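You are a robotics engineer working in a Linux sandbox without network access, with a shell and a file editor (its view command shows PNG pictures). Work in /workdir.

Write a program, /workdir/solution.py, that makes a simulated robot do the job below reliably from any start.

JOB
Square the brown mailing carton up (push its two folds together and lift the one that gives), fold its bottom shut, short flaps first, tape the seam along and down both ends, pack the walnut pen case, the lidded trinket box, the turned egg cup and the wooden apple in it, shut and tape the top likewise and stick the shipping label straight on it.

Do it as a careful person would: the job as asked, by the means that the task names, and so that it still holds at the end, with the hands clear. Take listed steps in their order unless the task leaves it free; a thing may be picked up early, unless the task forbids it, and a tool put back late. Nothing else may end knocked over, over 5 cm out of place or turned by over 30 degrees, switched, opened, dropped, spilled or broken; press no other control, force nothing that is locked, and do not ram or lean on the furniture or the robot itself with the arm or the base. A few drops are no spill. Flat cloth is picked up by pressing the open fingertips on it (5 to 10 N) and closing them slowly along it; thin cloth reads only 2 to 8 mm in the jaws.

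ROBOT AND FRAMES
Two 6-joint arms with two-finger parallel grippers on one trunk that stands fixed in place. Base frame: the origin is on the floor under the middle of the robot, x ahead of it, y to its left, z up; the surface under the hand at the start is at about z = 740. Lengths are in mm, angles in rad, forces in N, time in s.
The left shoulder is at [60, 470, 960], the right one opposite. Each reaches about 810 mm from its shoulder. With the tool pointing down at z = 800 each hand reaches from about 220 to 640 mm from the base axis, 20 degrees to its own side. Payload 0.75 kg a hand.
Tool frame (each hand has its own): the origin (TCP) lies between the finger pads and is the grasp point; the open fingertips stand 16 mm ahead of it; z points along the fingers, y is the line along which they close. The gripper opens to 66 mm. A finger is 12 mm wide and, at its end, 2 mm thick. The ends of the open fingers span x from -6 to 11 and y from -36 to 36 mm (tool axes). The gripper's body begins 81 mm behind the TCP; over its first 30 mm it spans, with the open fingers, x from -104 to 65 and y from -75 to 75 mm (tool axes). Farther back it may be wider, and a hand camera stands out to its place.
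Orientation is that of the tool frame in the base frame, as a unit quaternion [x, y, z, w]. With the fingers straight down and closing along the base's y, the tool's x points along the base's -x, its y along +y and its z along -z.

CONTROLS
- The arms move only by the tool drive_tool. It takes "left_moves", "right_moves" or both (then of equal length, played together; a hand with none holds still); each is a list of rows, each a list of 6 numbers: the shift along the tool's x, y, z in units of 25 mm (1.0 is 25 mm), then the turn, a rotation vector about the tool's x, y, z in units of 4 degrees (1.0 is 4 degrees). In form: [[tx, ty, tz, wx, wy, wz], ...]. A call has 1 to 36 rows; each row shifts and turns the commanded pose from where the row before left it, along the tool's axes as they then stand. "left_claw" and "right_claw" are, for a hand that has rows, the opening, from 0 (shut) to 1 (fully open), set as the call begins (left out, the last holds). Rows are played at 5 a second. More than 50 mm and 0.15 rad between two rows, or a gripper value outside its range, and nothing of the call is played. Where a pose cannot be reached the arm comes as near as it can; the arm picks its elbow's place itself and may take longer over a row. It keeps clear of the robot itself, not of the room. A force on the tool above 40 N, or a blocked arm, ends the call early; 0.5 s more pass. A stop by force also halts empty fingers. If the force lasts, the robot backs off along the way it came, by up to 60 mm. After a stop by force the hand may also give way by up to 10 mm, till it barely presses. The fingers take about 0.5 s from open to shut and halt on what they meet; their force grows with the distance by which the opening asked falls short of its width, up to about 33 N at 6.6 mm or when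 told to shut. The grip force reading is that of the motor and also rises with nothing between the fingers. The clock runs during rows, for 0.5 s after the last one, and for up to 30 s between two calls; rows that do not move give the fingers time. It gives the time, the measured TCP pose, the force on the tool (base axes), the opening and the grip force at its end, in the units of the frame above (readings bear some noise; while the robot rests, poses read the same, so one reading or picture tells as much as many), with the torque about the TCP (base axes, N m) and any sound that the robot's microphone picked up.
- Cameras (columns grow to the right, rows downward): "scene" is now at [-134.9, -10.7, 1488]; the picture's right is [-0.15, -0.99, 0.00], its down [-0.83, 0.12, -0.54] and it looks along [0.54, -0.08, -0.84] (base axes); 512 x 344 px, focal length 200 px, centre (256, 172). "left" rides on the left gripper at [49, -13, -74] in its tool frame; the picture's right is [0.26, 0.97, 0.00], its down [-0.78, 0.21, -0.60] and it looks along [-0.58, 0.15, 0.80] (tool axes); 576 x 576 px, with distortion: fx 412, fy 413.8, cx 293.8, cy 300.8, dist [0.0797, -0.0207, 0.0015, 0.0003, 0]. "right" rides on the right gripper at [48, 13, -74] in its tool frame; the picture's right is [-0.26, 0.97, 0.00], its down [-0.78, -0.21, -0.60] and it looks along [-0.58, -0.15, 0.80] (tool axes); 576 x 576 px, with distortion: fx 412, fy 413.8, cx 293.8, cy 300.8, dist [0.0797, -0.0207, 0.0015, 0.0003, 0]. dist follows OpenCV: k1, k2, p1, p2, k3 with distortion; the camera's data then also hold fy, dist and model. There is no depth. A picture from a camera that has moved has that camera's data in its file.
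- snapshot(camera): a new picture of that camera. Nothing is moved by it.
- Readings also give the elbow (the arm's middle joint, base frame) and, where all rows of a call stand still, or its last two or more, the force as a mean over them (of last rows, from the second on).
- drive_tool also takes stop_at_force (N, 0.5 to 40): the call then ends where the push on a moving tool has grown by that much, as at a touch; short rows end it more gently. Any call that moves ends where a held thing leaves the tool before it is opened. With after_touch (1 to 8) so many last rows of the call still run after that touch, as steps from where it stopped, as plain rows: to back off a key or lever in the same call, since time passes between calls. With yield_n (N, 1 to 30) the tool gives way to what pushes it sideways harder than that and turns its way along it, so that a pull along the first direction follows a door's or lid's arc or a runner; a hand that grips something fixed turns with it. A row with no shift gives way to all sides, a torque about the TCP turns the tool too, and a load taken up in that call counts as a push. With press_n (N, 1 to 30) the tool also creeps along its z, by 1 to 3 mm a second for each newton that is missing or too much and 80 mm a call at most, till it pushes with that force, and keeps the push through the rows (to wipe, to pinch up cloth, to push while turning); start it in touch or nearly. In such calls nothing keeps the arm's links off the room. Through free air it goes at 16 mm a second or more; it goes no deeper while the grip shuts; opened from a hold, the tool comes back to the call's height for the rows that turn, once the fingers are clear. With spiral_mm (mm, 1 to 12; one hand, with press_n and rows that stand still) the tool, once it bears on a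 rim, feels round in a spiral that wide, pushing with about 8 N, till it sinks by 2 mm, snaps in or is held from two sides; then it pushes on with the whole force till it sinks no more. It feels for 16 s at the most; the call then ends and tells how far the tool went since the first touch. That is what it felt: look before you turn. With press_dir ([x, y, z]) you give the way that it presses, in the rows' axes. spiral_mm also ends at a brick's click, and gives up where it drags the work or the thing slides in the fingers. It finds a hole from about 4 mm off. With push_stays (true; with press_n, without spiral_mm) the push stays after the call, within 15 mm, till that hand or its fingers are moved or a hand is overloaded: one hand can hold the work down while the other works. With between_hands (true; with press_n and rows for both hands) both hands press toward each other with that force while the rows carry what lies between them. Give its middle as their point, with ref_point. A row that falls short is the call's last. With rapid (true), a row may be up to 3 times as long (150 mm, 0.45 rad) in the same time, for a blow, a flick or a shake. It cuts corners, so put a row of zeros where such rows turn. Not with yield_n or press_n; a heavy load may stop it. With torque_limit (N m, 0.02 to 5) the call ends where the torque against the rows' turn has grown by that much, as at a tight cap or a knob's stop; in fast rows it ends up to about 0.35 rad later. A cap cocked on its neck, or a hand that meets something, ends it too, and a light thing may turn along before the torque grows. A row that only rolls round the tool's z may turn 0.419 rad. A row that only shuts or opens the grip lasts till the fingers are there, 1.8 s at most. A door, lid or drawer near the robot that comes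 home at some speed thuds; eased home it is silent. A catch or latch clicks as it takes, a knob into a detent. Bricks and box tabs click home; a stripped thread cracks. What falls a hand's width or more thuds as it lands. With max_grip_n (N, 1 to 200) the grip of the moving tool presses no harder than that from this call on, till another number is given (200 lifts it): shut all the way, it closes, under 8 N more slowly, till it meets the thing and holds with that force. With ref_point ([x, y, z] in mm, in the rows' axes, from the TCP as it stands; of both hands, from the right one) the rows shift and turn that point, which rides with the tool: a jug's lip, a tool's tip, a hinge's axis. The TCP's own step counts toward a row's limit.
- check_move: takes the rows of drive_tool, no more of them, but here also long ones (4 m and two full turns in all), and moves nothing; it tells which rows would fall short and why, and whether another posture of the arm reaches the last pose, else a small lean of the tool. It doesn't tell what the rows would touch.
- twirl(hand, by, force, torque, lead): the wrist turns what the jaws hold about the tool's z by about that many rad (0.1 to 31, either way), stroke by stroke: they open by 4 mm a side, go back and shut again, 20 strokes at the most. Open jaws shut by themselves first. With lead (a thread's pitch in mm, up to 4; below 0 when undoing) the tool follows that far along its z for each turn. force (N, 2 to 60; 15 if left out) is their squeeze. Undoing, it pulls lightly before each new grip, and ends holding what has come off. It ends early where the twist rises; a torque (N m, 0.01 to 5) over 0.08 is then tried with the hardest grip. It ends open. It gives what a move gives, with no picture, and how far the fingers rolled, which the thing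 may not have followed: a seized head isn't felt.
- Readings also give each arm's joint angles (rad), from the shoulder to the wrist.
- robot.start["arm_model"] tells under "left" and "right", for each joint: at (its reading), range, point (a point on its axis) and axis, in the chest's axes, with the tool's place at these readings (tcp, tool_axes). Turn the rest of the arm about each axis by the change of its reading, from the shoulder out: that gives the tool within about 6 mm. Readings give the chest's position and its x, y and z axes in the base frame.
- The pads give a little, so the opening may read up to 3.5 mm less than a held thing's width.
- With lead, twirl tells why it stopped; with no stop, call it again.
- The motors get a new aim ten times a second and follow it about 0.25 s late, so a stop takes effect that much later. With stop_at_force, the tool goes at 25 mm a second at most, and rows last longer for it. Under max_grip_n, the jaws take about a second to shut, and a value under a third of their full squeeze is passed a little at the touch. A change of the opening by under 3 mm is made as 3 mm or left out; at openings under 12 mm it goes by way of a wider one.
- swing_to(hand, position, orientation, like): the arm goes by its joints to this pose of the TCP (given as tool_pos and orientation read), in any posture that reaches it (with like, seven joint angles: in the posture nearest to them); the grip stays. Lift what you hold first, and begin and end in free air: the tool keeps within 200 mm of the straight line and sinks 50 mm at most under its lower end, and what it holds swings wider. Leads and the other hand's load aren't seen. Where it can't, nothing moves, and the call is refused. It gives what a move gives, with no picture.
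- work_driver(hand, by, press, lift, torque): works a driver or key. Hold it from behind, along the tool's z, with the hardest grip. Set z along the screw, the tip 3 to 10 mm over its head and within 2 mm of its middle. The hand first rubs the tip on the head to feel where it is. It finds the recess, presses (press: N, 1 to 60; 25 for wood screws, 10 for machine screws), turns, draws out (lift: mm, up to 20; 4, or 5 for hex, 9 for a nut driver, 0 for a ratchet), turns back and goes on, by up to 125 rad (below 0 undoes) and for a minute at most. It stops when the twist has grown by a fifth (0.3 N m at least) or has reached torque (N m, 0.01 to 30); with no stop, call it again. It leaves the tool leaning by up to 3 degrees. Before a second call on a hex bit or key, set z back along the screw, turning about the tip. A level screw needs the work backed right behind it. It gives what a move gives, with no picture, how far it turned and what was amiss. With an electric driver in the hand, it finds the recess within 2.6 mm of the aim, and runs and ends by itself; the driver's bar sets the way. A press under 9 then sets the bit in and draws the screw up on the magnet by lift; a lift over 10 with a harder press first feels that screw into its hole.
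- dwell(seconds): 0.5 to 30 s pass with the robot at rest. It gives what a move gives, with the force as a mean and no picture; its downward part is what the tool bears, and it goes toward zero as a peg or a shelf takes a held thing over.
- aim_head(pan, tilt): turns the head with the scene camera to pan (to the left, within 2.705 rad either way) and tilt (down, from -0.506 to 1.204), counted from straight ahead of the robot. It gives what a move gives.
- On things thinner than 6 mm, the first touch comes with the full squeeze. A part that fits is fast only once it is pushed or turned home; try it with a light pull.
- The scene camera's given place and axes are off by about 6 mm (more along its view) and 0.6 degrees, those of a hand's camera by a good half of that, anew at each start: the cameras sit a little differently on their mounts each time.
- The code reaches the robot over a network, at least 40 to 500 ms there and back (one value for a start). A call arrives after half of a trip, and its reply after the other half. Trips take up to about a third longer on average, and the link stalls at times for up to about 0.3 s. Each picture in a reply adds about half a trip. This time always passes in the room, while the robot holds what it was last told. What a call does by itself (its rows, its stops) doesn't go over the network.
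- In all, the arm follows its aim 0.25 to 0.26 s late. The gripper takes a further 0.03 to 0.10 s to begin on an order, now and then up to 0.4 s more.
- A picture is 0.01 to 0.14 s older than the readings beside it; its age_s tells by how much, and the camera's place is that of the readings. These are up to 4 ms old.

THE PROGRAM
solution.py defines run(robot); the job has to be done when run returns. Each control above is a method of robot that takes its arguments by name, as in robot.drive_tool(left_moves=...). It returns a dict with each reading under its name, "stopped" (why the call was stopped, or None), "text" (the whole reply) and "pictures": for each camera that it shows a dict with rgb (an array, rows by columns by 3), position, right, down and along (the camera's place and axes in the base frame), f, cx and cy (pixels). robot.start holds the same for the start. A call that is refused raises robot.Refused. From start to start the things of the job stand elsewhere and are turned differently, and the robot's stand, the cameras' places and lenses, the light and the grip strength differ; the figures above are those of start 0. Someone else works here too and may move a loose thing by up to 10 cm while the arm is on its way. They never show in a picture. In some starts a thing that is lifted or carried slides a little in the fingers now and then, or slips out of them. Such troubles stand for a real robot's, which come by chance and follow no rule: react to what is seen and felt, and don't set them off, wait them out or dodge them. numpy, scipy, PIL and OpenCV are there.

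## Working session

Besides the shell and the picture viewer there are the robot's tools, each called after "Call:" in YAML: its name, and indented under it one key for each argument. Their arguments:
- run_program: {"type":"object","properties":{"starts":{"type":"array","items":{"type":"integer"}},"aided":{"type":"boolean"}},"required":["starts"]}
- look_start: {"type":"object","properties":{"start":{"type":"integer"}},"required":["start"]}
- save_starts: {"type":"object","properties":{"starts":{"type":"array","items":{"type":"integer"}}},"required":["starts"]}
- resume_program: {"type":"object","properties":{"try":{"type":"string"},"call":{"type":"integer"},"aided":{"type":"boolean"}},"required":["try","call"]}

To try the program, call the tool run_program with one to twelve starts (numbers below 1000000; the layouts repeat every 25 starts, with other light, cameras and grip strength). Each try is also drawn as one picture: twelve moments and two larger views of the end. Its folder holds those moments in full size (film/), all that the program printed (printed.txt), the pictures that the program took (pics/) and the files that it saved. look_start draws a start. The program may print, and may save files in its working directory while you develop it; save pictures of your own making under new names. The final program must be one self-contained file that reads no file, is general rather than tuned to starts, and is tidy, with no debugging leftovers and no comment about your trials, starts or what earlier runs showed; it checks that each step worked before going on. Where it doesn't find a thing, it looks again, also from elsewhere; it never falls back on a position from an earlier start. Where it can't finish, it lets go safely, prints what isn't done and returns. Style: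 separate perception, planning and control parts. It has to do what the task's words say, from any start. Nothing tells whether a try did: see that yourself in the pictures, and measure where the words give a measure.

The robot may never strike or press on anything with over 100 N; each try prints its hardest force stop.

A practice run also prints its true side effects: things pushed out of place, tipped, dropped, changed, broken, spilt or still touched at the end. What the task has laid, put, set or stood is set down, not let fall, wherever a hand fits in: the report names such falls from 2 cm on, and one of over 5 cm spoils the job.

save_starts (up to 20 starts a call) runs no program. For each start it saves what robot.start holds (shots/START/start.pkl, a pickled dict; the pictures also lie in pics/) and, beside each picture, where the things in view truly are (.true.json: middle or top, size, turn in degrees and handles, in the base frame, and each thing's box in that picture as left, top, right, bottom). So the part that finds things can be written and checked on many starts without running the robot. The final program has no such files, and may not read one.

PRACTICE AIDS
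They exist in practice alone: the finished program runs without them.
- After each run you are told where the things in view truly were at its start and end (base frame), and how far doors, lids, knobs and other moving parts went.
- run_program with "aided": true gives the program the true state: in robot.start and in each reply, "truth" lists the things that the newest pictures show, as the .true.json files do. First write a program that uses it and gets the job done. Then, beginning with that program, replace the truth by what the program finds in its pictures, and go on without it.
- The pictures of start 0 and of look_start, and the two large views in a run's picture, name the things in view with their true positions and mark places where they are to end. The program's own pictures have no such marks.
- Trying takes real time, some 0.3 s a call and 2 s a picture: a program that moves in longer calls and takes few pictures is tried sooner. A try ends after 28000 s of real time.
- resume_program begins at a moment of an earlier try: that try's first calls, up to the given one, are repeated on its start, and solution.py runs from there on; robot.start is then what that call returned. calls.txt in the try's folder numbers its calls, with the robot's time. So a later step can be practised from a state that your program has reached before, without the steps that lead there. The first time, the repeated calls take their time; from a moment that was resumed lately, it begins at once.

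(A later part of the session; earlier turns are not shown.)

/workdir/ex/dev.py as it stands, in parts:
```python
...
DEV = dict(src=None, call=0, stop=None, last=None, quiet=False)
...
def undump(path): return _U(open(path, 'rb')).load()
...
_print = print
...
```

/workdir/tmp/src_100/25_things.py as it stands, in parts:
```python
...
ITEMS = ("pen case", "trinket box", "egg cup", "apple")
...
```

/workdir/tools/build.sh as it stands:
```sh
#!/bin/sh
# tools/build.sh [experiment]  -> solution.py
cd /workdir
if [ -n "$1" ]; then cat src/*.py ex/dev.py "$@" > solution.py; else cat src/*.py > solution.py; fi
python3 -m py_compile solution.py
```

Call:
resume_program:
  try: "100_start211"
  call: 2
  aided: true

```text
start 211: the program ran to its end; ended at 6 s after 1 calls; force stops 0; side effects: none; picture: runs/101_start211/film.png
truly, at the start (base frame, mm): walnut pen case middle [630.0, -247.0, 753.0], turned -169.0 degrees; brown mailing carton inside top [368.0, -306.0, 813.0], turned -71.0 degrees; lidded trinket box middle [427.0, -101.0, 761.0], turned -133.0 degrees; turned egg cup middle [299.0, -24.0, 761.0], turned 43.0 degrees; wooden apple middle [432.0, 25.0, 760.0], turned -91.0 degrees; shipping label middle [574.0, -8.0, 815.0], turned -86.0 degrees; brown mailing carton back bottom flap middle [376.0, -452.0, 751.0], turned to 0.0 degrees (shut 90.0, open 0.0); brown mailing carton back wall middle [457.0, -423.0, 751.0], turned to 178.0 degrees (shut 90.0, open 0.0); label feeder middle [607.0, -6.0, 777.0], turned -86.0 degrees; brown mailing carton front bottom flap middle [329.0, -320.0, 742.0], turned to 0.0 degrees (shut 90.0, open 0.0); brown mailing carton left bottom flap middle [321.0, -286.0, 748.0], turned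 to 0.0 degrees (shut 90.0, open 0.0); brown mailing carton back top flap middle [538.0, -394.0, 751.0], turned to 0.0 degrees (shut 90.0, open 0.0); brown mailing carton left wall middle [399.0, -258.0, 748.0], turned to 2.0 degrees (shut 90.0, open 0.0); brown mailing carton left top flap middle [476.0, -231.0, 748.0], turned to 0.0 degrees (shut 90.0, open 0.0); red tape gun middle [483.0, -658.0, 769.0], turned 11.0 degrees; brown mailing carton front top flap middle [492.0, -263.0, 742.0], turned to 0.0 degrees (shut 90.0, open 0.0)
truly, at the end (base frame, mm): walnut pen case middle [630.0, -247.0, 753.0], turned -169.0 degrees; brown mailing carton inside top [368.0, -306.0, 813.0], turned -71.0 degrees; lidded trinket box middle [427.0, -101.0, 761.0], turned -133.0 degrees; turned egg cup middle [299.0, -24.0, 761.0], turned 43.0 degrees; wooden apple middle [432.0, 25.0, 760.0], turned -91.0 degrees; shipping label middle [574.0, -8.0, 815.0], turned -86.0 degrees; brown mailing carton back bottom flap middle [376.0, -452.0, 751.0], turned to 0.0 degrees (shut 90.0, open 0.0)
truly, parts that move: brown mailing carton back bottom flap turns from 90 (shut) to 0 (open) degrees: 0 at the start, 0 to 0 on the way, 0 at the end; brown mailing carton back wall turns from 90 (shut) to 0 (open) degrees: 178 at the start, 178 to 178 on the way, 178 at the end; brown mailing carton front bottom flap turns from 90 (shut) to 0 (open) degrees: 0 at the start, 0 to 0 on the way, 0 at the end; brown mailing carton left bottom flap turns from 90 (shut) to 0 (open) degrees: 0 at the start, 0 to 0 on the way, 0 at the end; brown mailing carton back top flap turns from 90 (shut) to 0 (open) degrees: 0 at the start, 0 to 0 on the way, 0 at the end; brown mailing carton left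 wall turns from 90 (shut) to 0 (open) degrees: 2 at the start, 2 to 2 on the way, 2 at the end; brown mailing carton left top flap turns from 90 (shut) to 0 (open) degrees: 0 at the start, 0 to 0 on the way, 0 at the end; brown mailing carton front top flap turns from 90 (shut) to 0 (open) degrees: 0 at the start, 0 to 0 on the way, 0 at the end
ended at call 3
```

```bash
cd /workdir && tools/build.sh; wc -l solution.py
```

```text
3359 solution.py
```

```bash
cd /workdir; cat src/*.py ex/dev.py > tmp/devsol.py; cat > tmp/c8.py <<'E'
exec(open('tmp/devsol.py').read()); DEV['quiet']=True; TAP=None; log=lambda *a:None
for f in sorted(glob.glob('runs/09[68]_*/ck_02*')+glob.glob('runs/100_*/ck_02*'),key=lambda f:int(f.split('start')[1].split('/')[0])%25):
    s=int(f.split('start')[1].split('/')[0]); cell=undump(f)[1].cell
    _print(s%25,[round(cv2.pointPolygonTest(cell.table,tuple(cell.things[n].p[:2]),True)) for n in ITEMS],cell.things['pen case'].p[:2].round(),end=' | ')
E
python3 tmp/c8.py; grep -n "def plan_route" -A30 src/42_routes.py | cut -d- -f2- | cut -c1-150; python3 tools/snaps.py 0.7 3 100_211:160 100_211:180 100_218:586
```

```text
0 [89, 87, 85, 272] [ 341. -513.] | 1 [274, 79, 258, 244] [ 618. -138.] | 1 [247, 77, 258, 242] [ 645. -156.] | 2 [68, 250, 68, 234] [ 323. -604.] | 3 [135, 194, 105, 55] [ 355. -439.] | 3 [81, 161, 88, 159] [ 301. -450.] | 4 [23, 270, 64, 235] [ 416. -649.] | 5 [245, 104, 191, 290] [ 580. -483.] | 6 [28, 227, 288, 84] [ 398. -652.] | 7 [60, 117, 296, 287] [ 406. -724.] | 7 [61, 113, 298, 285] [ 407. -723.] | 8 [45, 72, 78, 258] [ 504. -635.] | 8 [43, 69, 82, 255] [ 520. -637.] | 9 [32, 262, 58, 123] [ 458. -648.] | 10 [60, 95, 59, 287] [ 428. -620.] | 12 [228, 72, 70, 133] [ 664. -345.] | 13 [44, 275, 88, 114] [ 539. -628.] |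 14 [58, 82, 293, 64] [ 504. -614.] | 14 [62, 292, 82, 89] [ 497. -618.] | 15 [59, 74, 75, 270] [ 461. -573.] | 15 [49, 76, 75, 262] [ 463. -575.] | 16 [72, 254, 270, 305] [ 324. -546.] | 17 [137, 270, 111, 236] [ 386. -486.] | 18 [33, 313, 277, 201] [ 350. -607.] | 19 [40, 65, 44, 218] [ 415. -544.] | 20 [261, 216, 206, 82] [ 577. -411.] | 21 [55, 291, 98, 124] [ 479. -617.] | 22 [84, 117, 38, 189] [ 304. -525.] | 22 [91, 121, 42, 195] [ 312. -541.] | 23 [48, 85, 80, 243] [ 489. -632.] | 23 [50, 92, 90, 244] [ 487. -630.] | 23 [51, 80, 84, 250] [ 485. -629.] | 24 [31, 293, 83, 230] [ 398. -649.] | 24 [22, 291, 100, 216] [ 396. -650.] | 70:def plan_route(arm, balls, start, goal, room, held=None, margin=22.0):
    """Sets of joint angles from start to goal between which the arm keeps clear. An item that it holds
    (name, pose on the tool) is kept upright; the gun on edge, as it would twist in the fingers if flat."""
    reach = np.array([600, 600, 450, 250, 250, 150.0])

    def clearance(q):
        leeway = 0.0
        if held and held[0] != "peeled label":
            upright = arm.tool(q).R[2] @ held[1].R[:, 2]
            leeway = 0.55 - abs(upright) if held[0] == "tape gun" else upright - np.cos(35 * DEG)
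        return min(room.clearance(arm_balls(arm, q, balls)), margin + 150 * leeway)

    def length(corners):
        return sum(np.linalg.norm((b - a) * reach) for a, b in zip(corners, corners[1:]))

    ends = [(q, clearance(q) - 2) for q in (start, goal)]

    def free(a, b):
        count = int(length([a, b]) / 14) + 2
        for k in sorted(range(1, count + 1), key=lambda k: (k < count, -(k & -k))):
            q = a + (b - a) * k / count
            if clearance(q) < min(margin, *[room + 0.1 * length([q, end]) for end, room in ends]):
                return False
        return True

    def ways_out(q):
        tool = arm.tool(q)
        for back, up in ((0, 0), (50, 0), (0, 70), (60, 60), (0, 150), (120, 0), (50, 170), (30, 260)):
            out = arm.joints(tool.backed(back).shifted(Z * up), q)
            if back + up == 0:
                yield [q]
```

View /workdir/tmp/m.png

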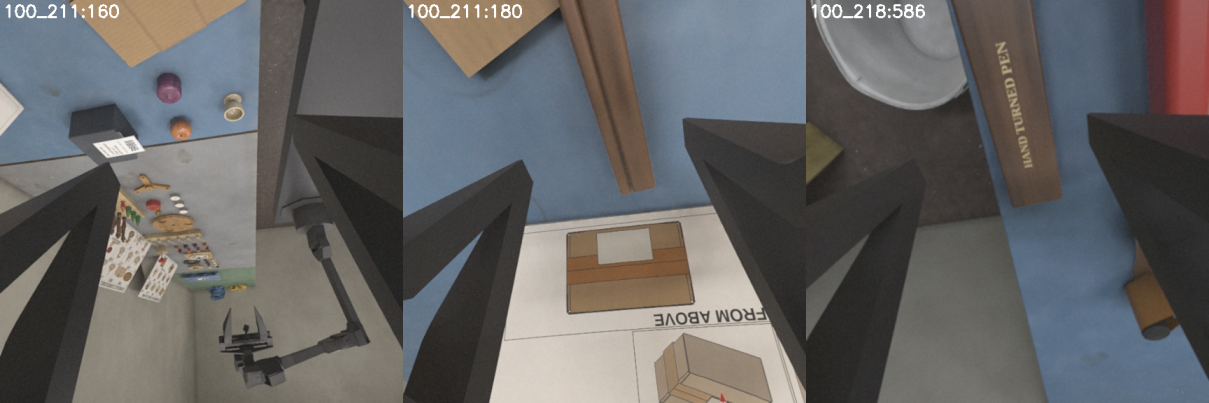

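```bash
cd /workdir && cat src/62_handling.py
```

```text
# ======================================================================================
# The job: handling the loose things
# ======================================================================================


def grip_on(cell, hand, name, grip):
    """Shuts a hand, which has the pose grip on a thing, and checks by the fingers' gap that it has it."""
    cell.body.claw(0, hand)
    if not -7 < hand.gap - THINGS[name].width < 6:
        raise Failed(f"the fingers missed the {name}")
    hand.held = (name, grip.inverse())
    del cell.things[name]


def let_go(cell, hand, gap, pose):
    """Opens a hand, which leaves the thing that it held at pose."""
    name = hand.held[0]
    if hand.gap < THINGS[name].width - 12:
        raise Failed(f"the {name} has slipped out")
    cell.body.claw(gap, hand)
    hand.held = None
    cell.things[name] = pose


def item_ways(cell, name, goals, tilts, rise=20, without=()):
    carton = cell.carton
    if carton.flaps[0, 0] < -45 * DEG:    # spread flaps give way
        carton = carton.folded(1.2 * SPREAD)
    return cell.planner([name, *without]).moving(THINGS[name], cell.things[name], goals,
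                                                 cell.carton_blocks(carton), tilts, rise)


def move_item(cell, name, goals, tilts, rise=20):
    """Sets an item at the best of goals(), which gives (cost, pose) pairs, and returns its pose
    there. None if no hand can do that."""
    body, ready = cell.body, cell.approach(name, lambda: item_ways(cell, name, goals(), tilts, rise))
    if not ready:
        return None
    hand, (take, put) = ready
    cell.close_in(hand, name, take[1], 45)
    grip_on(cell, hand, name, take.detail.inverse() @ take[1])
    body.move({hand: take[2]}, 80)
    put_down(cell, put)
    return put.detail


def put_down(cell, way):
    body, hand = cell.body, cell.begin(way)
    body.move({hand: way[1]}, 80)
    body.settle(hand)
    body.move({hand: way[2].shifted(3 * Z)}, 30)
    if hand.force[2] < 8:    # it doesn't stand yet
        body.move({hand: way[2].shifted(0.5 * Z)}, 30)
    let_go(cell, hand, way.gap, way.detail)
    body.move({hand: way[3]}, 80)


def rake(cell, name):
    """Swings an item that is too far to be gripped nearer. False if that can't be done."""
    body, others = cell.body, {each: pose for each, pose in cell.things.items() if each in ITEMS and each != name}
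    ready = cell.approach(name, lambda: cell.planner(ITEMS).raking(THINGS[name], cell.things[name], cell.carton_blocks(),
                                                                   blocks_of(others)))
    if not ready:
        return False
    hand, (way,) = ready
    body.move({hand: way[1]}, 50)
    body.settle(hand)
    body.trace({hand: way[2:-1]}, 14, (6, 8))
    cell.things[name] = way.detail[-1]
    body.move({hand: way[-1]}, 60, pushes={hand: 0 * Z})
    return True


def take_gun(cell):
    """Lifts the tape gun with the right hand."""
    body, hand = cell.body, cell.right
    _, (way,) = cell.approach("tape gun", lambda: [cell.planner(["tape gun"]).taking_gun(cell.things["tape gun"])])
    cell.close_in(hand, "tape gun", way[1], 45)
    grip_on(cell, hand, "tape gun", GUN_GRIP)
    hand.load = GUN_WEIGHT
    body.move({hand: way[2:]}, 60)


def lay_gun(cell, pose):
    body, hand = cell.body, cell.right
    for look in (True, True, False):
        way = cell.planner().taking_gun(pose, hand.held[1].inverse())
        cell.go(hand, hand.arm.joints(way[-1], way.start))
        body.settle(hand)
        if not (look and cell.has_slid(hand, 8)):
            break
    body.move({hand: way[-2:2:-1]}, 60)
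    hand.load = 0.4 * GUN_WEIGHT
    body.move({hand: way[1].toward(way[2], 0.4)}, 40)
    hand.load = 0
    body.press({hand: 0 * Z}, 2)
    let_go(cell, hand, way.gap, pose)
    body.move({hand: way[0]})


def topple_gun(cell):
    """Lays the gun on its side if it has come to stand on edge."""
    body, view = cell.body, cell.eyes.view()
    standing = not cell.sight("tape gun", view, anywhere=True) and find_on_edge(view, cell.solids(["tape gun"]))
    if standing:
        cell.things["tape gun"] = standing
        way = cell.planner(["tape gun"]).toppling(standing)
        hand = cell.begin(way)
        body.arrive(hand, way[1], 45)
        body.claw(0, hand)
        body.move({hand: way[2:-1]}, 30)
        body.claw(44, hand)
        cell.things["tape gun"] = on_table(*standing(-45 * Z)[:2], standing.yaw)
        body.move({hand: way[-1]}, 40)
        cell.park()


def drag(cell, way):
    """Presses the fingertips on what lies under them, and takes that along the way."""
    body, hand = cell.body, cell.begin(way)
    body.move({hand: way[1]}, 40)
    body.bear_down(hand, 10)
    body.trace({hand: way[2]}, 14, (14, 9), extra=2, press=hand.push)
    body.press({hand: -2 * Z})
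    body.move({hand: way[2].backed(60)}, 60, pushes={hand: 0 * Z})


def tow_gun(cell):
    """Draws the gun nearer if it has come to lie where it can't be lifted."""
    planner = cell.planner(["tape gun"])
    planner.blocks += cell.carton_blocks()
    if "tape gun" in cell.fallen and not possible(planner.taking_gun, cell.things["tape gun"]):
        cell.seek(["tape gun"])
        way = planner.towing(cell.things["tape gun"])
        drag(cell, way)
        cell.things["tape gun"] = way.detail
        cell.park()


def release(cell, hand):
    """Frees a hand from whatever it was doing: it sets down what it holds, opens and draws back.
    Only the label, which can't be put back, is kept."""
    body = cell.body
    hand.point = np.zeros(3)
    if hand in cell.parked():
        return
    body.press({hand: 0 * Z}, 2)
    if hand.held:
        body.claw(0, hand)    # a stop may have halted fingers that are empty
    if hand.held and hand.gap < THINGS[hand.held[0]].width - 12:
        name, held = hand.held
        cell.things[name] = on_table(*(hand.pose @ held).p[:2], (hand.pose @ held).yaw)
        hand.held, hand.load = None, 0
        cell.fallen.add(name)
    if not hand.held:
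        body.claw(max(hand.gap + 8, 24) if hand.gap > 0.5 else 0, hand)
    if not hand.held or hand.held[0] == "peeled label":
        body.move({hand: hand.retreat(60, 25)}, 60)
    elif hand.held[0] == "tape gun":
        cell.has_slid(hand, 8)
        lay_gun(cell, cell.gun_place)
    else:
        name, held = hand.held
        spots = spots_for(cell, name, now=hand.aim @ held)
        way = cell.planner().putting(hand.arm, THINGS[name], held.inverse(), spots, cell.carton_blocks())
        if not way:
            raise Failed(f"there is no place to set the {name} down")
        put_down(cell, way)


def gun_room(cell):
    """The room that it takes to lift the gun where it lies."""
    way = cell.planner(["tape gun", *ITEMS]).taking_gun(cell.things["tape gun"])
    return swept_room([way], [part for pose in way[1:] for part in GUN.blocks_at(pose @ GUN_GRIP.inverse())])


def spots_for(cell, name, keep_free=None, count=400, now=None):
    """Free places for a thing that stands on the table, or else is at the pose now."""
    rooms = [Room(blocks_of(cell.things, [name]) + cell.carton_blocks() + cell.fixtures), keep_free,
             name in ITEMS and gun_room(cell)]
    return free_spots(name, now or cell.things[name], cell.table, list(filter(None, rooms)), count)


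def good_spots(cell, name, keep_free):
    """The free places from which an item can be packed later on."""
    planner = cell.planner(ITEMS)
    return [(cost, spot) for cost, spot in spots_for(cell, name, keep_free, 30) if planner.packs_from(name, spot)]


def put_aside(cell, name, keep_free):
    """Moves a thing out of the room that is to be kept free. False if that can't be done now."""
    if name in ITEMS:
        return any(move_item(cell, name, lambda: spots(cell, name, keep_free), ALL_GRIPS) for spots in (good_spots, spots_for))
    for _, spot in spots_for(cell, name, keep_free):
        if possible(cell.planner([name]).taking_gun, spot):
            take_gun(cell)
            lay_gun(cell, spot)
            cell.gun_place = spot
            return True
    return False


def clear(cell, keep_free, names):
    """Puts the named things aside, and with them the items that hem them in. Returns those for which there is no way."""
    names = sorted(names, key=lambda name: -np.ptp(THINGS[name].skin[:, 0]))    # the big ones first
    hemming = [name for name in ITEMS if name in cell.things and name not in names
               and any(cell.things[name].apart(cell.things[other])[0] < 120 for other in names)]
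    while names:
        moved = next((name for name in names + hemming if put_aside(cell, name, keep_free)), None)
        if moved is None:
            break
        (names if moved in names else hemming).remove(moved)
    return names


def fetch(cell, name, goals, tilts, rise=20):
    """As move_item, but if need be the item is first brought to a handier place, and other things
    are cleared out of its way."""
    thing, shoulder = THINGS[name], cell.right.arm.shoulder

    def handier():
        now = cell.things[name].p
        return [(cost, spot) for cost, spot in spots_for(cell, name) if np.linalg.norm(spot.p - now) > 30
                and np.linalg.norm(spot.p - shoulder) < max(np.linalg.norm(now - shoulder) - 25, 560)]

    for _ in range(6):
        cell.park()
        cell.track()
        cell.seek([each for each in ITEMS if each in cell.things])
        pose = move_item(cell, name, goals, tilts, rise)
        if pose:
            return pose
        if move_item(cell, name, handier, ALL_GRIPS):
            continue
        for loose in (ITEMS, [*ITEMS, "tape gun"]):
            ways, passed = item_ways(cell, name, handier(), ALL_GRIPS, without=loose), [cell.things[name]]
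            if not ways and thing.symmetry:
                ways = cell.planner(loose).raking(thing, cell.things[name], cell.carton_blocks())
                passed = ways and ways[0].detail
            if ways:
                break
        else:
            return None
        keep_free = swept_room(ways[:1], [part for each in passed for part in thing.blocks_at(each)])
        others = [each for each in loose if each in cell.things and each != name
                  and intrudes(keep_free, each, cell.things[each])]
        if len(clear(cell, keep_free, others)) == len(others) and not (thing.symmetry and rake(cell, name)):
            return None
    return None


def pack(cell, name):
    """Puts an item in its place in the carton. If the hand's camera doesn't show it there, it is
    looked for on the table. One that has slipped into the carton may stay as it lies."""
    pose = fetch(cell, name, lambda: slot(cell.carton, name), UPRIGHT_GRIPS, 100)
    hand = cell.left if cell.right in cell.parked() else cell.right
    if pose and is_gone(cell.eyes.view(hand), placed_looks(THINGS[name].looks, pose)):
        cell.park()
        cell.sight(name, cell.eyes.view(), anywhere=True)
    inside = cell.carton.pose.inverse() @ cell.things[name]
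    if np.any(np.abs(inside.p[:2]) > [LONG / 2, SHORT / 2]):
        raise Failed(f"the {name} doesn't get into the carton")
    cell.packed[name] = inside
    del cell.things[name]
```

```bash
cd /workdir && cat src/46_planner.py
```

```text
# ======================================================================================
# Planning: the hands' ways for each part of the job
# ======================================================================================


def possible(plan, *arguments):
    """Whether plan finds a way."""
    try:
        plan(*arguments)
        return True
    except Failed:
        return False


class Planner:
    """Chooses ways for the two arms among the given blocks. Raises Failed where there is none."""

    def __init__(self, left, right, blocks):
        self.left, self.right, self.blocks = left, right, list(blocks)

    def way(self, what, arms, options, gap, parts=(), carried=(), enough=25.0):
        """The best of options (cost, poses, detail) for one of the arms, clear of parts too."""
        room, options = Room(self.blocks + list(parts)), list(options)
        ways = [best_way(arm, options, gap, room, carried, enough) for arm in arms]
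        if not any(ways):
            raise Failed(f"there is no room or reach to {what}")
        return max(filter(None, ways), key=lambda way: min(way.room, enough) - way.cost)

    def viewing(self, arms, target, distance, directions, parts):
        """A pose, if there is one, from which a hand's camera sees target, in one of the directions from it."""
        ways = []
        for arm in arms:
            options = [(k, [looking(arm, target + distance * unit(direction), target, up, 22 * DEG)], None)
                       for k, direction in enumerate(directions) for up in (Z, X, -X, Y, -Y)
                       if abs(unit(direction) @ up) < 0.95]
            ways.append(best_way(arm, options, FULL_GAP, Room(self.blocks + parts), enough=40))
        return max(filter(None, ways), key=lambda way: min(way.room, 40) - way.cost, default=None)

    # ---- the carton

    def sliding(self, start, goal, lean=FLAT_LEAN):
        """The open fingertips that press the carton flat and take it from start to goal: on its middle, or to
        turn it, on its end."""
        x, across = (75 + SHORT * np.cos(lean), X) if start.apart(goal)[1] > DEG else (SHORT / 2, Y)
        spots = [tip_at(np.array([x, 0, 11]), axes(-Z, sign * across)) for sign in SIGNS]
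        options = [(0, [(start @ spot).backed(55 + SHORT * np.sin(lean)), start @ spot, goal @ spot], None) for spot in spots]
        return self.way("slide the carton", [self.right, self.left], options, FULL_GAP)

    def squaring(self, place, lean=2):
        """The ways of the hand that stops the left fold and of the one that lifts the right, from lean on."""
        stop = [stop_pose(place, lean, 18, 70), stop_pose(place, lean), stop_pose(place, 90), stop_pose(place, 90).backed(170)]
        first = fold_pose(place, lean).shifted(8 * place.R[:, 0])
        lift = ([first.shifted(70 * Z), first] + [fold_pose(place, each) for each in (25, 50, 78) if each > lean]
                + [fold_pose(place, 78, 5), fold_pose(place, 90, 35)] + [overfold_pose(place, each) for each in (90, 115, 145)])
        return [self.way("stop the left fold", [self.left], [(0, stop, None)], 0),
                self.way("lift the right fold", [self.right], [(0, lift, None)], FULL_GAP)]

    def standing_up(self, carton):
        """A pinch of the lying carton's upper wall that stands it at the place of work."""
        goal = at_work(carton)
        path, options = carry_path(carton, goal, [45, 45, 45, 42, 38, 32, 26, 20, 16]), []
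        for more, sign in itertools.product((0, 5), SIGNS):
            grip = carton.placed(Pose()).hinge(2) @ Pose([0, 0, -3], axes(-Z, sign * X))
            poses = (drawn_back(carton.pose @ grip, ((105, 36 + more), (50, 27 + more), (25, 16 + more)), -carton.pose.R[:, 0])
                     + [pose @ grip for pose in path]
                     + drawn_back(goal.pose @ grip, ((50, 10), (105, 25)), goal.pose.R[:, 0]))
            options.append((3 * more, poses, goal))
        return self.way("stand the carton up", [self.right], options, 56)

    def tipping(self, carton):
        """The two hands' ways that clasp the carton's ends and lay it on its side. Their detail is
        the outward direction of the wall at each pose."""
        path, ways = carry_path(carton, carton.placed(TIPPED).resting(), [22] * 9), []
        for arm, end in ((self.left, -1), (self.right, 1)):
            options = []
            for roll, first, last in itertools.product(range(0, 360, 30), *[(0, -14, 14)] * 2):
                tilts = np.interp(np.arange(len(path)), [1, len(path) - 2], [first, last]) * DEG
                toward = rx(roll * DEG) @ Y
                poses = [pose @ tip_at(np.array([end * END, -24, 26]),
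                                       axes(np.sin(tilt) * toward - end * np.cos(tilt) * X, toward),
                                       x=3.8 + 4.6 * np.clip(tilt / 0.1, -1, 1))
                         for pose, tilt in zip(path, tilts)]
                options.append((0.1 * abs(first - last), [poses[0].backed(25)] + poses + [poses[-1].backed(25)],
                                [end * pose.R[:, 0] for pose in path]))
            ways.append(self.way("tip the carton over", [arm], options, 36))
        return ways

    def spreading(self, carton):
        """The ways that push both long flaps out from inside, opposite each other, as far as there is room."""
        room, pairs = Room(self.blocks), []
        last = {k: next((angle + 4 for angle in range(-104, -121, -4) if room.clearance(
            dots(carton.flap(k, 0, angle * DEG)([[x, 0, FLAP] for x in range(-102, 103, 12)]))) < 5), -120) for k in (0, 2)}
        for along in (55, 65, 45, 35):
            ways = []
            for arm, k, sign in ((self.left, 2, 1), (self.right, 0, -1)):
                poses = [flap_spread(carton, k, angle, sign * along)
                         for angle in np.linspace(carton.flaps[0, k] / DEG + 14, last[k], 10)]
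                ways.append(best_way(arm, [(0.4 * abs(along - 55), [poses[0].shifted(45 * Z)] + poses, None)], 0,
                                     Room(self.blocks + carton.blocks(without=[k]))))
            pairs += [ways] * all(ways)
        if not pairs:
            raise Failed("there is no room or reach to spread the flaps")
        return max(pairs, key=lambda ways: min(min(way.room, 20) - way.cost for way in ways))

    def raising(self, carton):
        """The pinches that bend the long flaps so far that they then stand upright, and draw the carton to its place."""
        ways = []
        for arm, k in ((self.left, 2), (self.right, 0)):
            options, now = [], carton.flaps[0, k] / DEG
            for sign, side in itertools.product(SIGNS, (30, 15, 45)):
                stages = [(carton, angle) for angle in np.linspace(now, UPRIGHT + (UPRIGHT - now) / 3, 9)]
                poses = [flap_pinch(each, k, angle, (50, FLAP - 24), side, sign) for each, angle in stages + [(at_work(carton), UPRIGHT)]]
                options.append((0.3 * abs(side - 30), [poses[0].backed(50)] + poses, None))
            ways.append(self.way("raise the flaps", [arm], options, 26, carton.blocks(without=[k])))
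        return ways

    def folding_short(self, carton):
        """The strokes that fold both short flaps: the left with shut fingers, the right with one
        of its open ones, so that it ends as a wedge between the flaps, with the left leaning out of its
        way. They are offset so as to push the tube square."""
        angles, parts = (-25, -10, 10, 30, 50, 70, 92), carton.blocks(without=[1, 3])
        shut, spread, offset = [], [], np.clip(1.2 * (90 - carton.lean / DEG), -6, 6)
        for sign, most in itertools.product(SIGNS, (80, 70, 60)):
            stages = zip(angles, (51, 51, 51, 51, 48, 45, 42), np.minimum((80, 80, 75, 58, 47, 46, 54), most))
            shut.append((0.5 * (80 - most), flap_stroke(carton, 3, offset + 22, stages, sign * X), None))
            stages = zip(angles, (51, 51, 51, 51, 53, 57, 63), np.minimum((80, 80, 72, 55, 36, 16, 0), most))
            spread.append((0.5 * (80 - most), flap_stroke(carton, 1, offset - 22, stages, sign * X, sign * 34), None))
        parts = [part for part in parts if part.size[0] > SHORT + 10]
        return (self.way("fold the near short flap", [self.left], shut, 0, parts),
                self.way("fold the far short flap", [self.right], spread, FULL_GAP, parts))

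    def pinching_long(self, carton):
        """The left hand's pinch on the end of its long flap, which folds that over the short ones."""
        options = []
        for side, sign in itertools.product((90, 80, 70, 60), SIGNS):
            spot = ry(side * DEG) @ [0, 0, -26] + [LONG / 2 - 2.5, 0, FLAP - 14 * (side / 90) ** 2]
            poses = [flap_pinch(carton, 2, angle, spot[::2], side, sign)
                     for angle in [*np.linspace(carton.flaps[0, 2] / DEG, 62, 9), 40]]
            options.append((0.15 * abs(90 - side), [poses[0].backed(45)] + poses + [poses[-1].backed(45)], None))
        return self.way("pinch the long flap", [self.left], options, 36)

    def pushing_long(self, carton, along, gap):
        """The right hand's stroke that folds the other long flap, at that place along it. Its detail is the flap's angles."""
        angles, options = np.linspace(min(carton.flaps[0, 0] / DEG, 30) - 16, 92, 9), []
        for most, sign in itertools.product((36, 28, 20), SIGNS):
            stages = zip(angles, np.linspace(56, 52, 9), np.clip(85 - angles, 6, most))
            options.append((0.8 * (36 - most), flap_stroke(carton, 0, along, stages, sign * Y), angles))
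        return self.way("fold the long flap", [self.right], options, gap)

    def holding_shut(self, carton):
        """The left hand's stroke that presses its long flap down with one finger, and ends with the other
        finger across the seam."""
        options = [(0.3 * (45 - most), [
            tips_on_flap(carton, 2, angle, (72, 53), carton.pose.R @ rx(-min(90 - angle, most) * DEG) @ ry(-15 * DEG) @ axes(-Z, -X), y=18)
            for angle in range(0, 91, 15)], None) for most in (45, 35, 25)]
        return self.way("hold the flaps down", [self.left], options, 34)

    def holding_aside(self, carton):
        """The left hand's way down on its long flap, out of the gun's path."""
        pose = tip_at(carton.pose([-60, 58, LID]), carton.pose.R @ rx(-35 * DEG) @ axes(-Z, -Y), x=-0.8)
        return self.way("hold the carton", [self.left], [(0, [pose.shifted(25 * Z), pose], None)], 40)

    def turning(self, carton):
        """The two hands' ways that turn the shut carton toward its place by opposite corners, as far as they
        reach. Their detail is the carton as it then stands."""
        room, home, plans = Room(self.blocks), at_work(carton).pose, []

        def clearance(points):    # as high up as the label hangs
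            return room.clearance(dots([[x, y, TABLE + FEEDER_TOP] for x, y, _ in points]))

        middle = max((home.p - [x, y, 0] for x in (0, 8, 16, 24) for y in (0, 12, 24)),
                     key=lambda p: min(clearance([p]), 142) - 0.1 * np.linalg.norm(p - home.p))
        turn_left = wrap(home.yaw - carton.pose.yaw)
        ways_round = [turn_left] + [turn_left - np.copysign(2 * np.pi, turn_left)] * int(abs(turn_left) > 160 * DEG)
        for whole, most, first in itertools.product(ways_round, (95, 70, 45, 25), range(4)):
            by, ways = np.clip(whole, -most * DEG, most * DEG), []
            track = [carton.placed(carton.pose.toward(Pose(middle, rz(by) @ carton.pose.R), share)) for share in np.linspace(0, 1, 8)]
            stages = [(track[0], 10), *[(each, 0) for each in track[1:]], (track[-1], 10)]
            for arm, k in ((self.left, first), (self.right, (first + 2) % 4)):
                options = []
                for lean, tilt, sign in itertools.product((0, 20, -20), (0, 15, -15), SIGNS):
                    poses = [behind_corner(each, k, np.sign(by), tilt, lean, sign, off) for each, off in stages]
                    options.append((0.1 * abs(tilt) + 0.4 * abs(lean),
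                                    [poses[0].shifted(45 * Z)] + poses + [poses[-1].shifted(45 * Z)], track[-1]))
                ways.append(best_way(arm, options, 0, room, enough=15))
                if not ways[-1]:
                    break
            if all(ways) and min(map(ball_gap, ways[0].balls, ways[1].balls)) > 15:
                corners = np.concatenate([each.boxes().reshape(-1, 3) for each in track[1:]])
                plans.append((min(way.merit for way in ways) + 0.3 * abs(by) / DEG + 3 * min(clearance(corners), 10), ways))
        if not plans:
            raise Failed("there is no room or reach to turn the carton")
        return max(plans, key=lambda plan: plan[0])[1]

    # ---- tape and label

    def taking_gun(self, pose, grip=GUN_GRIP):
        """The way that lifts the gun. If it can be, the wrist is bent backward, as it is for taping;
        the forearm only rolls that far if the tool leans a little."""
        choices = sorted((0.12 * abs(swing - 20) + 0.6 * abs(lean - 5) + 0.1 * abs(pull), lean, swing, pull) for lean, swing, pull
                         in itertools.product((0, 5, 8, 11, 14, 18), (-40, -10, 10, 20, 30, 40, 55, 75, 100, 130), (0, 50, -60)))

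        def options():
            return ((cost, gun_lift(pose, grip, *choice), None) for cost, *choice in choices)

        way = best_way(self.right, options(), 50, Room(self.blocks), enough=14, backward=True)
        return way if way and way.room > 5 else self.way("take the tape gun", [self.right], options(), 50, enough=14)

    def toppling(self, pose):
        """The way that takes the gun, which stands on edge at pose, by its handle and tips it toward its side."""
        foot, options = on_table(*pose.p[:2], pose.yaw), []
        axis = np.cross(Z, -pose.R[:, 2])
        for tilt, sign in itertools.product((10, 20, 30, 40, 50), SIGNS):
            pinch = tip_at(pose([-70, -16.5, 29]) - 5 * Z, foot.R @ ry(-tilt * DEG) @ axes(-Z, sign * X))
            poses = [pinch.turned(angle * DEG * axis, foot.p) for angle in range(0, 55, 9)]
            options.append((0.3 * tilt, [pinch.backed(110)] + poses + [poses[-1].backed(70)], None))
        return self.way("lay the tape gun flat", [self.right], options, 56)

    def towing(self, pose):
        """The open fingertips that press on the gun's roll and draw it to where it can be lifted. That is their detail."""
        top, options = pose([*ROLL[:2], 53]), []
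        inward = unit((self.right.shoulder - top) * [1, 1, 0])
        for veer, distance in itertools.product((0, 25, -25, 50, -50, 80, -80), (60, 100, 150)):
            way = rz(veer * DEG) @ inward
            track = [pose.shifted(share * distance * way) for share in (0, 0.3, 0.65, 1)]
            gaps = [distance_to(Room(self.blocks), "tape gun", each) for each in track]
            if min(gaps[1:]) > min(gaps[0], 4) and possible(self.taking_gun, track[-1]):
                for tilt, sign in itertools.product((0, 10, 18), SIGNS):
< truncated lines 229-242 >
...tages = [(out + 15, 8, 110), (out, 2, far), (out, 25, far), (out, 50, 120), (90, 76, 92), (85, 64, 68), (-26, 64, 68),
                      (-90, 64, 58), (-out, 43, near_wall_rise(near, 43)), (-out, 2, near), (-out, 2, 62), (-out - 50, 14, 62)]
            if roller_pose(carton, *stages[1])(ROLL)[2] > TABLE + ROLL_RADIUS:
                cost = 1.2 * (near - 12) + 0.5 * (160 - far) + 2 * reckoned.apart(grip)[1] / DEG + share
                options.append((cost, [roller_pose(carton, *stage) @ reckoned for stage in stages], (far, near, reckoned)))
        return self.way("tape the seam", [self.right], sorted(options, key=lambda option: option[0]), GUN.width,
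                        carried=GUN.blocks_at(grip.inverse()), enough=12)

    def peeling(self, pose, carton):
        """The way that takes the label off its feeder so that it can be stuck on. Its detail is the grip."""
        plans, later = [], Planner(self.left, self.right, self.blocks + THINGS["label"].blocks_at(pose))
        for arm, sign, side in itertools.product((self.left, self.right), SIGNS, range(-75, 76, 15)):
            grip = label_grip(side, sign)
            pinch = label_pinch(pose, grip)
            takes = [(0.2 * (70 - back) + 0.15 * abs(side), [pinch.backed(back), pinch, pinch.shifted(pose.R @ [-8, 0, 20]),
                                                             pinch.shifted(100 * Z).backed(back - 20)], grip) for back in (70, 40)]
            take = best_way(arm, takes, 30, Room(self.blocks + carton.blocks()), enough=15)
            for merit, lay, _ in later.stickings(arm, grip, carton)[:1] if take else ():
                plans.append((merit + take.merit - 2 * np.abs(take.start - lay.start).max(), take))
        if not plans:
            raise Failed("there is no room or reach to move the label")
        return max(plans, key=lambda plan: plan[0])[1]

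    def stickings(self, arm, grip, carton):
        """(merit, the way that brings the label down, that of the other hand, which presses its far
        end), best first. The ways' detail is the label's pose on the carton."""
        plans, lid = [], Room(carton.blocks())
        for heading, flap in itertools.product((0, np.pi), SIGNS):
            goal = carton.pose @ Pose([0, 33 * flap, LID], rz(heading))
            descent = label_descent(goal, grip)
            lay = best_way(arm, [(0, [descent[0].shifted(25 * Z)] + descent + [descent[-1].backed(90)], goal)],
                           8, Room(self.blocks))
            press = lay and best_way(self.left if arm is self.right else self.right,
                                     label_presses(goal, [38]), 30, Room(self.blocks))
            if press and ball_gap(lay.balls[-2], press.balls[1]) > 5:
                above = min(lid.clearance(np.concatenate([balls[FINGERS:] for balls in lay.balls])), 12)
                plans += [(lay.merit + press.merit + above + flap, lay, press)] * int(above > 3)
        return sorted(plans, key=lambda plan: -plan[0])

    def smoothing(self, pose):
        """The way that presses the label, which lies at pose, down from end to end."""
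        return self.way("press the label down", [self.left, self.right], label_presses(pose, [38, 12, -14, -40]), 30)

    # ---- the items

    def takes(self, thing, pose, room, tilts, lean=0):
        """(the tool's pose on the item, way) for the ways to take it, cheapest first. A way's detail
        is the item's pose as it comes to lie in the fingers, which lean sideways by lean (degrees).
        From under something, it is lifted aslant."""
        lifts = [45 * Z] + [rz(45 * k * DEG) @ [-35, 0, 45] for k in (0, 1, -1, 2, -2, 3, -3, 4)]
        lift = next((lift for lift in lifts if room.clearance(dots(pose.shifted(lift)(thing.skin))) > 6), lifts[0])
        poses = [each.turned(angle * DEG * each.R[:, 0], each(thing.hold * Z)).shifted(0.2 * lean * Z)
                 for each in alike(pose, thing.symmetry) for angle in {lean, -lean}]
        for (cost, grip), arm in itertools.product(grips(thing, tilts), (self.right, self.left)):
            options = ((cost, [(each @ grip).backed(105), each @ grip, (each @ grip).shifted(lift)], each)
                       for each in poses if arm.may_reach(pose.p))
            take = best_way(arm, options, min(thing.width + 18, FULL_GAP), room, enough=12)
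            if take:
                yield grip, take

    def putting(self, arm, thing, grip, goals, parts, rise=20):
        """The way that sets an item, held by grip, at the best of goals (cost, pose), or None."""
        options = ((cost, [(each @ grip).shifted(35 * Z).backed(rise), (each @ grip).shifted(35 * Z),
                           each @ grip, (each @ grip).backed(rise + 45)], each)
                   for cost, goal in goals if arm.may_reach(goal.p) for each in alike(goal, thing.symmetry))
        return best_way(arm, options, thing.width + 8, Room(self.blocks + parts), enough=12)

    def moving(self, thing, pose, goals, parts, tilts, rise=20, lean=0):
        """The ways that take an item at pose and set it at the best of goals (cost, pose), or None.
        For a long item that lies far off, the fingers may lean sideways."""
        best, top = None, -np.inf
        for grip, take in self.takes(thing, pose, Room(self.blocks + parts), tilts, lean) if goals else ():
            if 24 - take.cost - goals[0][0] <= top:
                break
            put = self.putting(take.arm, thing, grip, goals, parts, rise)
            if put and put.start[4] * take.start[4] > 0:
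                score = min(take.room, 12) + min(put.room, 12) - take.cost - put.cost
                if score > top:
                    best, top = (take, put), score
        if not best and thing.symmetry and tilts == ALL_GRIPS and lean < MOST_LEAN:
            return self.moving(thing, pose, goals, parts, tilts, rise, lean + MOST_LEAN / 2)
        return best

    def raking(self, thing, pose, parts, loose=()):
        """A list with the way, if there is one, of shut fingers that hook behind one end of a long item
        and swing it nearer. The item may nudge the loose blocks. The way's detail holds its poses."""

        def remote(pose):    # how far the wrist has to go to grip it
            return min(np.linalg.norm(pose(170 * end * X) - self.right.shoulder) for end in SIGNS)

        fixed, room, options = Room(self.blocks + parts), Room([*self.blocks, *parts, *loose]), []
        for each, end, angle in itertools.product(alike(pose, np.pi), SIGNS, (55, 40, 25)):
            track = [each.turned(-end * a * DEG * Z, each(-60 * end * X)) for a in np.linspace(0, angle, 5)]
            gain = remote(each) - remote(track[-1])
            swept = dots(np.concatenate([on(thing.skin) for on in track[1:]]))
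            nudge = max(4 - room.clearance(swept), 0) if gain > angle and fixed.clearance(swept) > 4 else np.inf
            if nudge < 18:
                for tilt, skew, sign in itertools.product((15, 25, 35, 45, 52), (0, 25, -25), SIGNS):
                    hook = edge_at(np.array([52 * end, 20, 26]), rz(skew * DEG) @ rx(tilt * DEG) @ axes(-Z, sign * Y), 16, -sign)
                    behind = hook.shifted(8 * Y)
                    poses = [(each @ behind).shifted(55 * Z), each @ behind, *[on @ hook for on in track[1:]],
                             (track[-1] @ behind).shifted(55 * Z)]
                    options.append((0.5 * tilt + 0.1 * abs(skew) - 0.1 * gain + nudge, poses, track))
        return list(filter(None, [best_way(self.right, options, 0, room, enough=15)]))

    def packs_from(self, name, pose):
        """Whether an item at pose can be packed once the carton stands open, or at least be moved by the right hand."""
        thing, carton = THINGS[name], open_carton().folded(1.2 * SPREAD)
        parts = carton.blocks()
        return (any(take.arm is self.right and take.room > 8
                    for _, take in self.takes(thing, pose, Room(self.blocks + parts), ALL_GRIPS))
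                or bool(self.moving(thing, pose, slot(carton, name), parts, UPRIGHT_GRIPS, 100)))


# ======================================================================================
# Planning: the use of the table
# ======================================================================================


def later_ways(planner):
    """The ways and the carton's blocks for all that is done to it once it stands."""
    open_down, open_up = Carton(WORK).resting(), open_carton()
    tipped = open_down.folded(90).placed(TIPPED).resting()
    ways = [*planner.tipping(open_down.folded(90)), planner.standing_up(tipped.over()),
            *planner.spreading(open_up), *planner.raising(open_up.folded(SPREAD)),
            *planner.folding_short(open_up), planner.pinching_long(open_up), planner.taping(open_up)]
    under_flaps = block([-END - 15, -SHORT - 15, 0], [END + 15, SHORT + 15, HEIGHT]).placed(PACKING)
    return ways, open_down.blocks() + tipped.blocks() + [under_flaps]


def early_ways(planner, places):
    """The same for sliding the flat carton through places, squaring it at the last and standing it up."""
    place = places[-1]
    slid = place @ Pose([-30, 0, 0])
    ways = [*planner.squaring(place), planner.standing_up(lying_carton(slid, SQUARE))]
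    cartons = [lying_carton(each, lean * DEG) for each, lean in ((place, 45), (place, 90), (slid, 115), (slid, 145))]
    for start, goal in zip(places, places[1:]):
        ways.append(planner.sliding(start, goal))
        cartons += [lying_carton(start.toward(goal, share), FLAT_LEAN) for share in (0.35, 0.7, 1)]
    return ways, [part for carton in cartons for part in carton.blocks()]


def slidings(start):
    """(cost, places) for the ways to shift and turn the flat carton, cheapest first."""
    plans, askew = [], [wrap(yaw * DEG - start.yaw) for yaw in (-87, -80)]
    for by in {0.0} | {np.clip(by, -most * DEG, most * DEG) for by in askew for most in (10, 20, 40) if abs(by) > 6 * DEG}:
        turning = (6 + 0.1 * abs(by) / DEG) * bool(by)
        plans.append((turning, [start] + [swung(start, by)] * bool(by)))
        for x, y in itertools.product(range(366, 427, 12), range(-215, -105, 15)):
            place = on_table(x, y, start.yaw + by)
            cost = turning + 6 + 0.03 * (start.apart(place)[0] + np.hypot(x - 400, y + 165))
            plans += [(cost, [start, *between, place]) for between in ([[swung(start, by)], [swung(place, -by)]] if by else [[]])]
    return sorted(plans, key=lambda plan: plan[0])


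def swept_room(ways, blocks):
    """The room that ways and blocks take up as low down as things stand."""
    balls = np.concatenate([each for way in ways for each in way.balls])
    return Room(blocks, balls[balls[:, 2] - balls[:, 3] < TABLE + 90])


def distance_to(room, name, pose, step=1):
    return room.clearance(dots(pose(THINGS[name].skin[::step])))


def intrudes(room, name, pose, margin=12.0):
    return any(distance_to(room, name, pose, step) < margin for step in (17, 1))    # a few points tell most cases


def plan_workplace(left, right, fixtures, table, things, start, stuck, stiff):
    """Where the flat carton, now at start, is best squared up: the places that it is to be slid to, the
    room that is needed for the job then, and the things that stand in it. The stuck ones have to stay.
    The arms' soft first joints push only so hard: a stiff carton needs a shorter lever."""
    bare = Planner(left, right, fixtures + blocks_of(things, ITEMS))
    stuck = stuck + [name for name in ITEMS if not any(
        take for lean in {0, MOST_LEAN * bool(THINGS[name].symmetry)}
        for take in bare.takes(THINGS[name], things[name], Room(bare.blocks), ALL_GRIPS, lean))]
    best, least = None, np.inf
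    for fixed, extra in ((stuck + ["tape gun"], 0), (stuck, 30)):
        planner = Planner(left, right, fixtures + blocks_of({name: things[name] for name in fixed}))
        later = None
        for cost, places in slidings(start):
            if extra + cost >= least:
                break
            try:
                ways, blocks = early_ways(planner, places)
                later = later or later_ways(planner)
            except Failed:
                continue
            gap = min(distance_to(Room(blocks), name, things[name]) for name in fixed)
            if gap > 0:
                room = swept_room(ways + later[0], blocks + later[1])
                loose = [name for name in things if name not in fixed and intrudes(room, name, things[name])]
                levers = np.abs([(way[1].p - way.arm.shoulder) @ places[-1].R[:, 1] for way in ways[:2]])
                cost += (extra + 3 * len(loose) + 2 * max(0, 15 - min(way.room for way in ways[:2])) + 3 * max(0, 7 - gap)
                         + sum(way.cost for way in ways) + 0.4 * np.maximum(levers - (285 if stiff else 375), 0).sum())
                if cost < least and "tape gun" in loose:
                    rooms = [room, Room(planner.blocks + lying_carton(start, FLAT_LEAN).blocks())]
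                    spots = free_spots("tape gun", things["tape gun"], table, rooms, 1)
                    cost += spots[0][0] if spots else np.inf
                if cost < least:
                    best, least = (places[1:], room, loose), cost
    if best is None:
        raise Failed("there is no place to square the carton up")
    return best


def free_spots(name, pose, table, rooms, count):
    """(cost, pose) for the best places on the table, clear of rooms, where a thing that is now at
    pose could stand. Cheap are those that the right arm, which packs, reaches with ease, and for what
    may roll, those far from the table's edge."""
    thing, shoulder, spots = THINGS[name], Arm("right").shoulder, []
    for x, y in itertools.product(range(240, 660, 20), range(-800, 400, 15)):
        outward = np.array([x, y]) - shoulder[:2]
        cost = np.clip(0.08 * (np.linalg.norm(outward) - 520), 0, 12) + 0.006 * np.hypot(x - pose.p[0], y - pose.p[1])
        cost += 4 * (y > BESIDE - 10)
        if not thing.symmetry:
            cost += 0.06 * max(0, 130 - cv2.pointPolygonTest(table, (x, y), True))
        yaws = {"pen case": np.arctan2(*outward[::-1]) + np.array([0, 0.5, -0.5, SQUARE]),
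                "tape gun": pose.yaw + np.array([0, 0.2, -0.2, -0.4, 0.4] if outward[1] < 150 else [])}
        spots += [(cost + k, on_table(x, y, yaw)) for k, yaw in enumerate(yaws.get(name, [pose.yaw]))]
    rim = cv2.convexHull(np.float32(thing.skin[thing.skin[:, 2] < 1, :2]))[:, 0]
    for margin in (18,) if name in ITEMS else (18, 11, 5):
        free = ((cost + 2 * (18 - margin), spot) for cost, spot in sorted(spots, key=lambda each: each[0])
                if all(cv2.pointPolygonTest(table, tuple(spot([*xy, 0])[:2]), True) > 5 for xy in 0.72 * rim)
                and not any(intrudes(room, name, spot, margin) for room in rooms))
        best = list(itertools.islice(free, count))
        if best:
            return best
    return []
```

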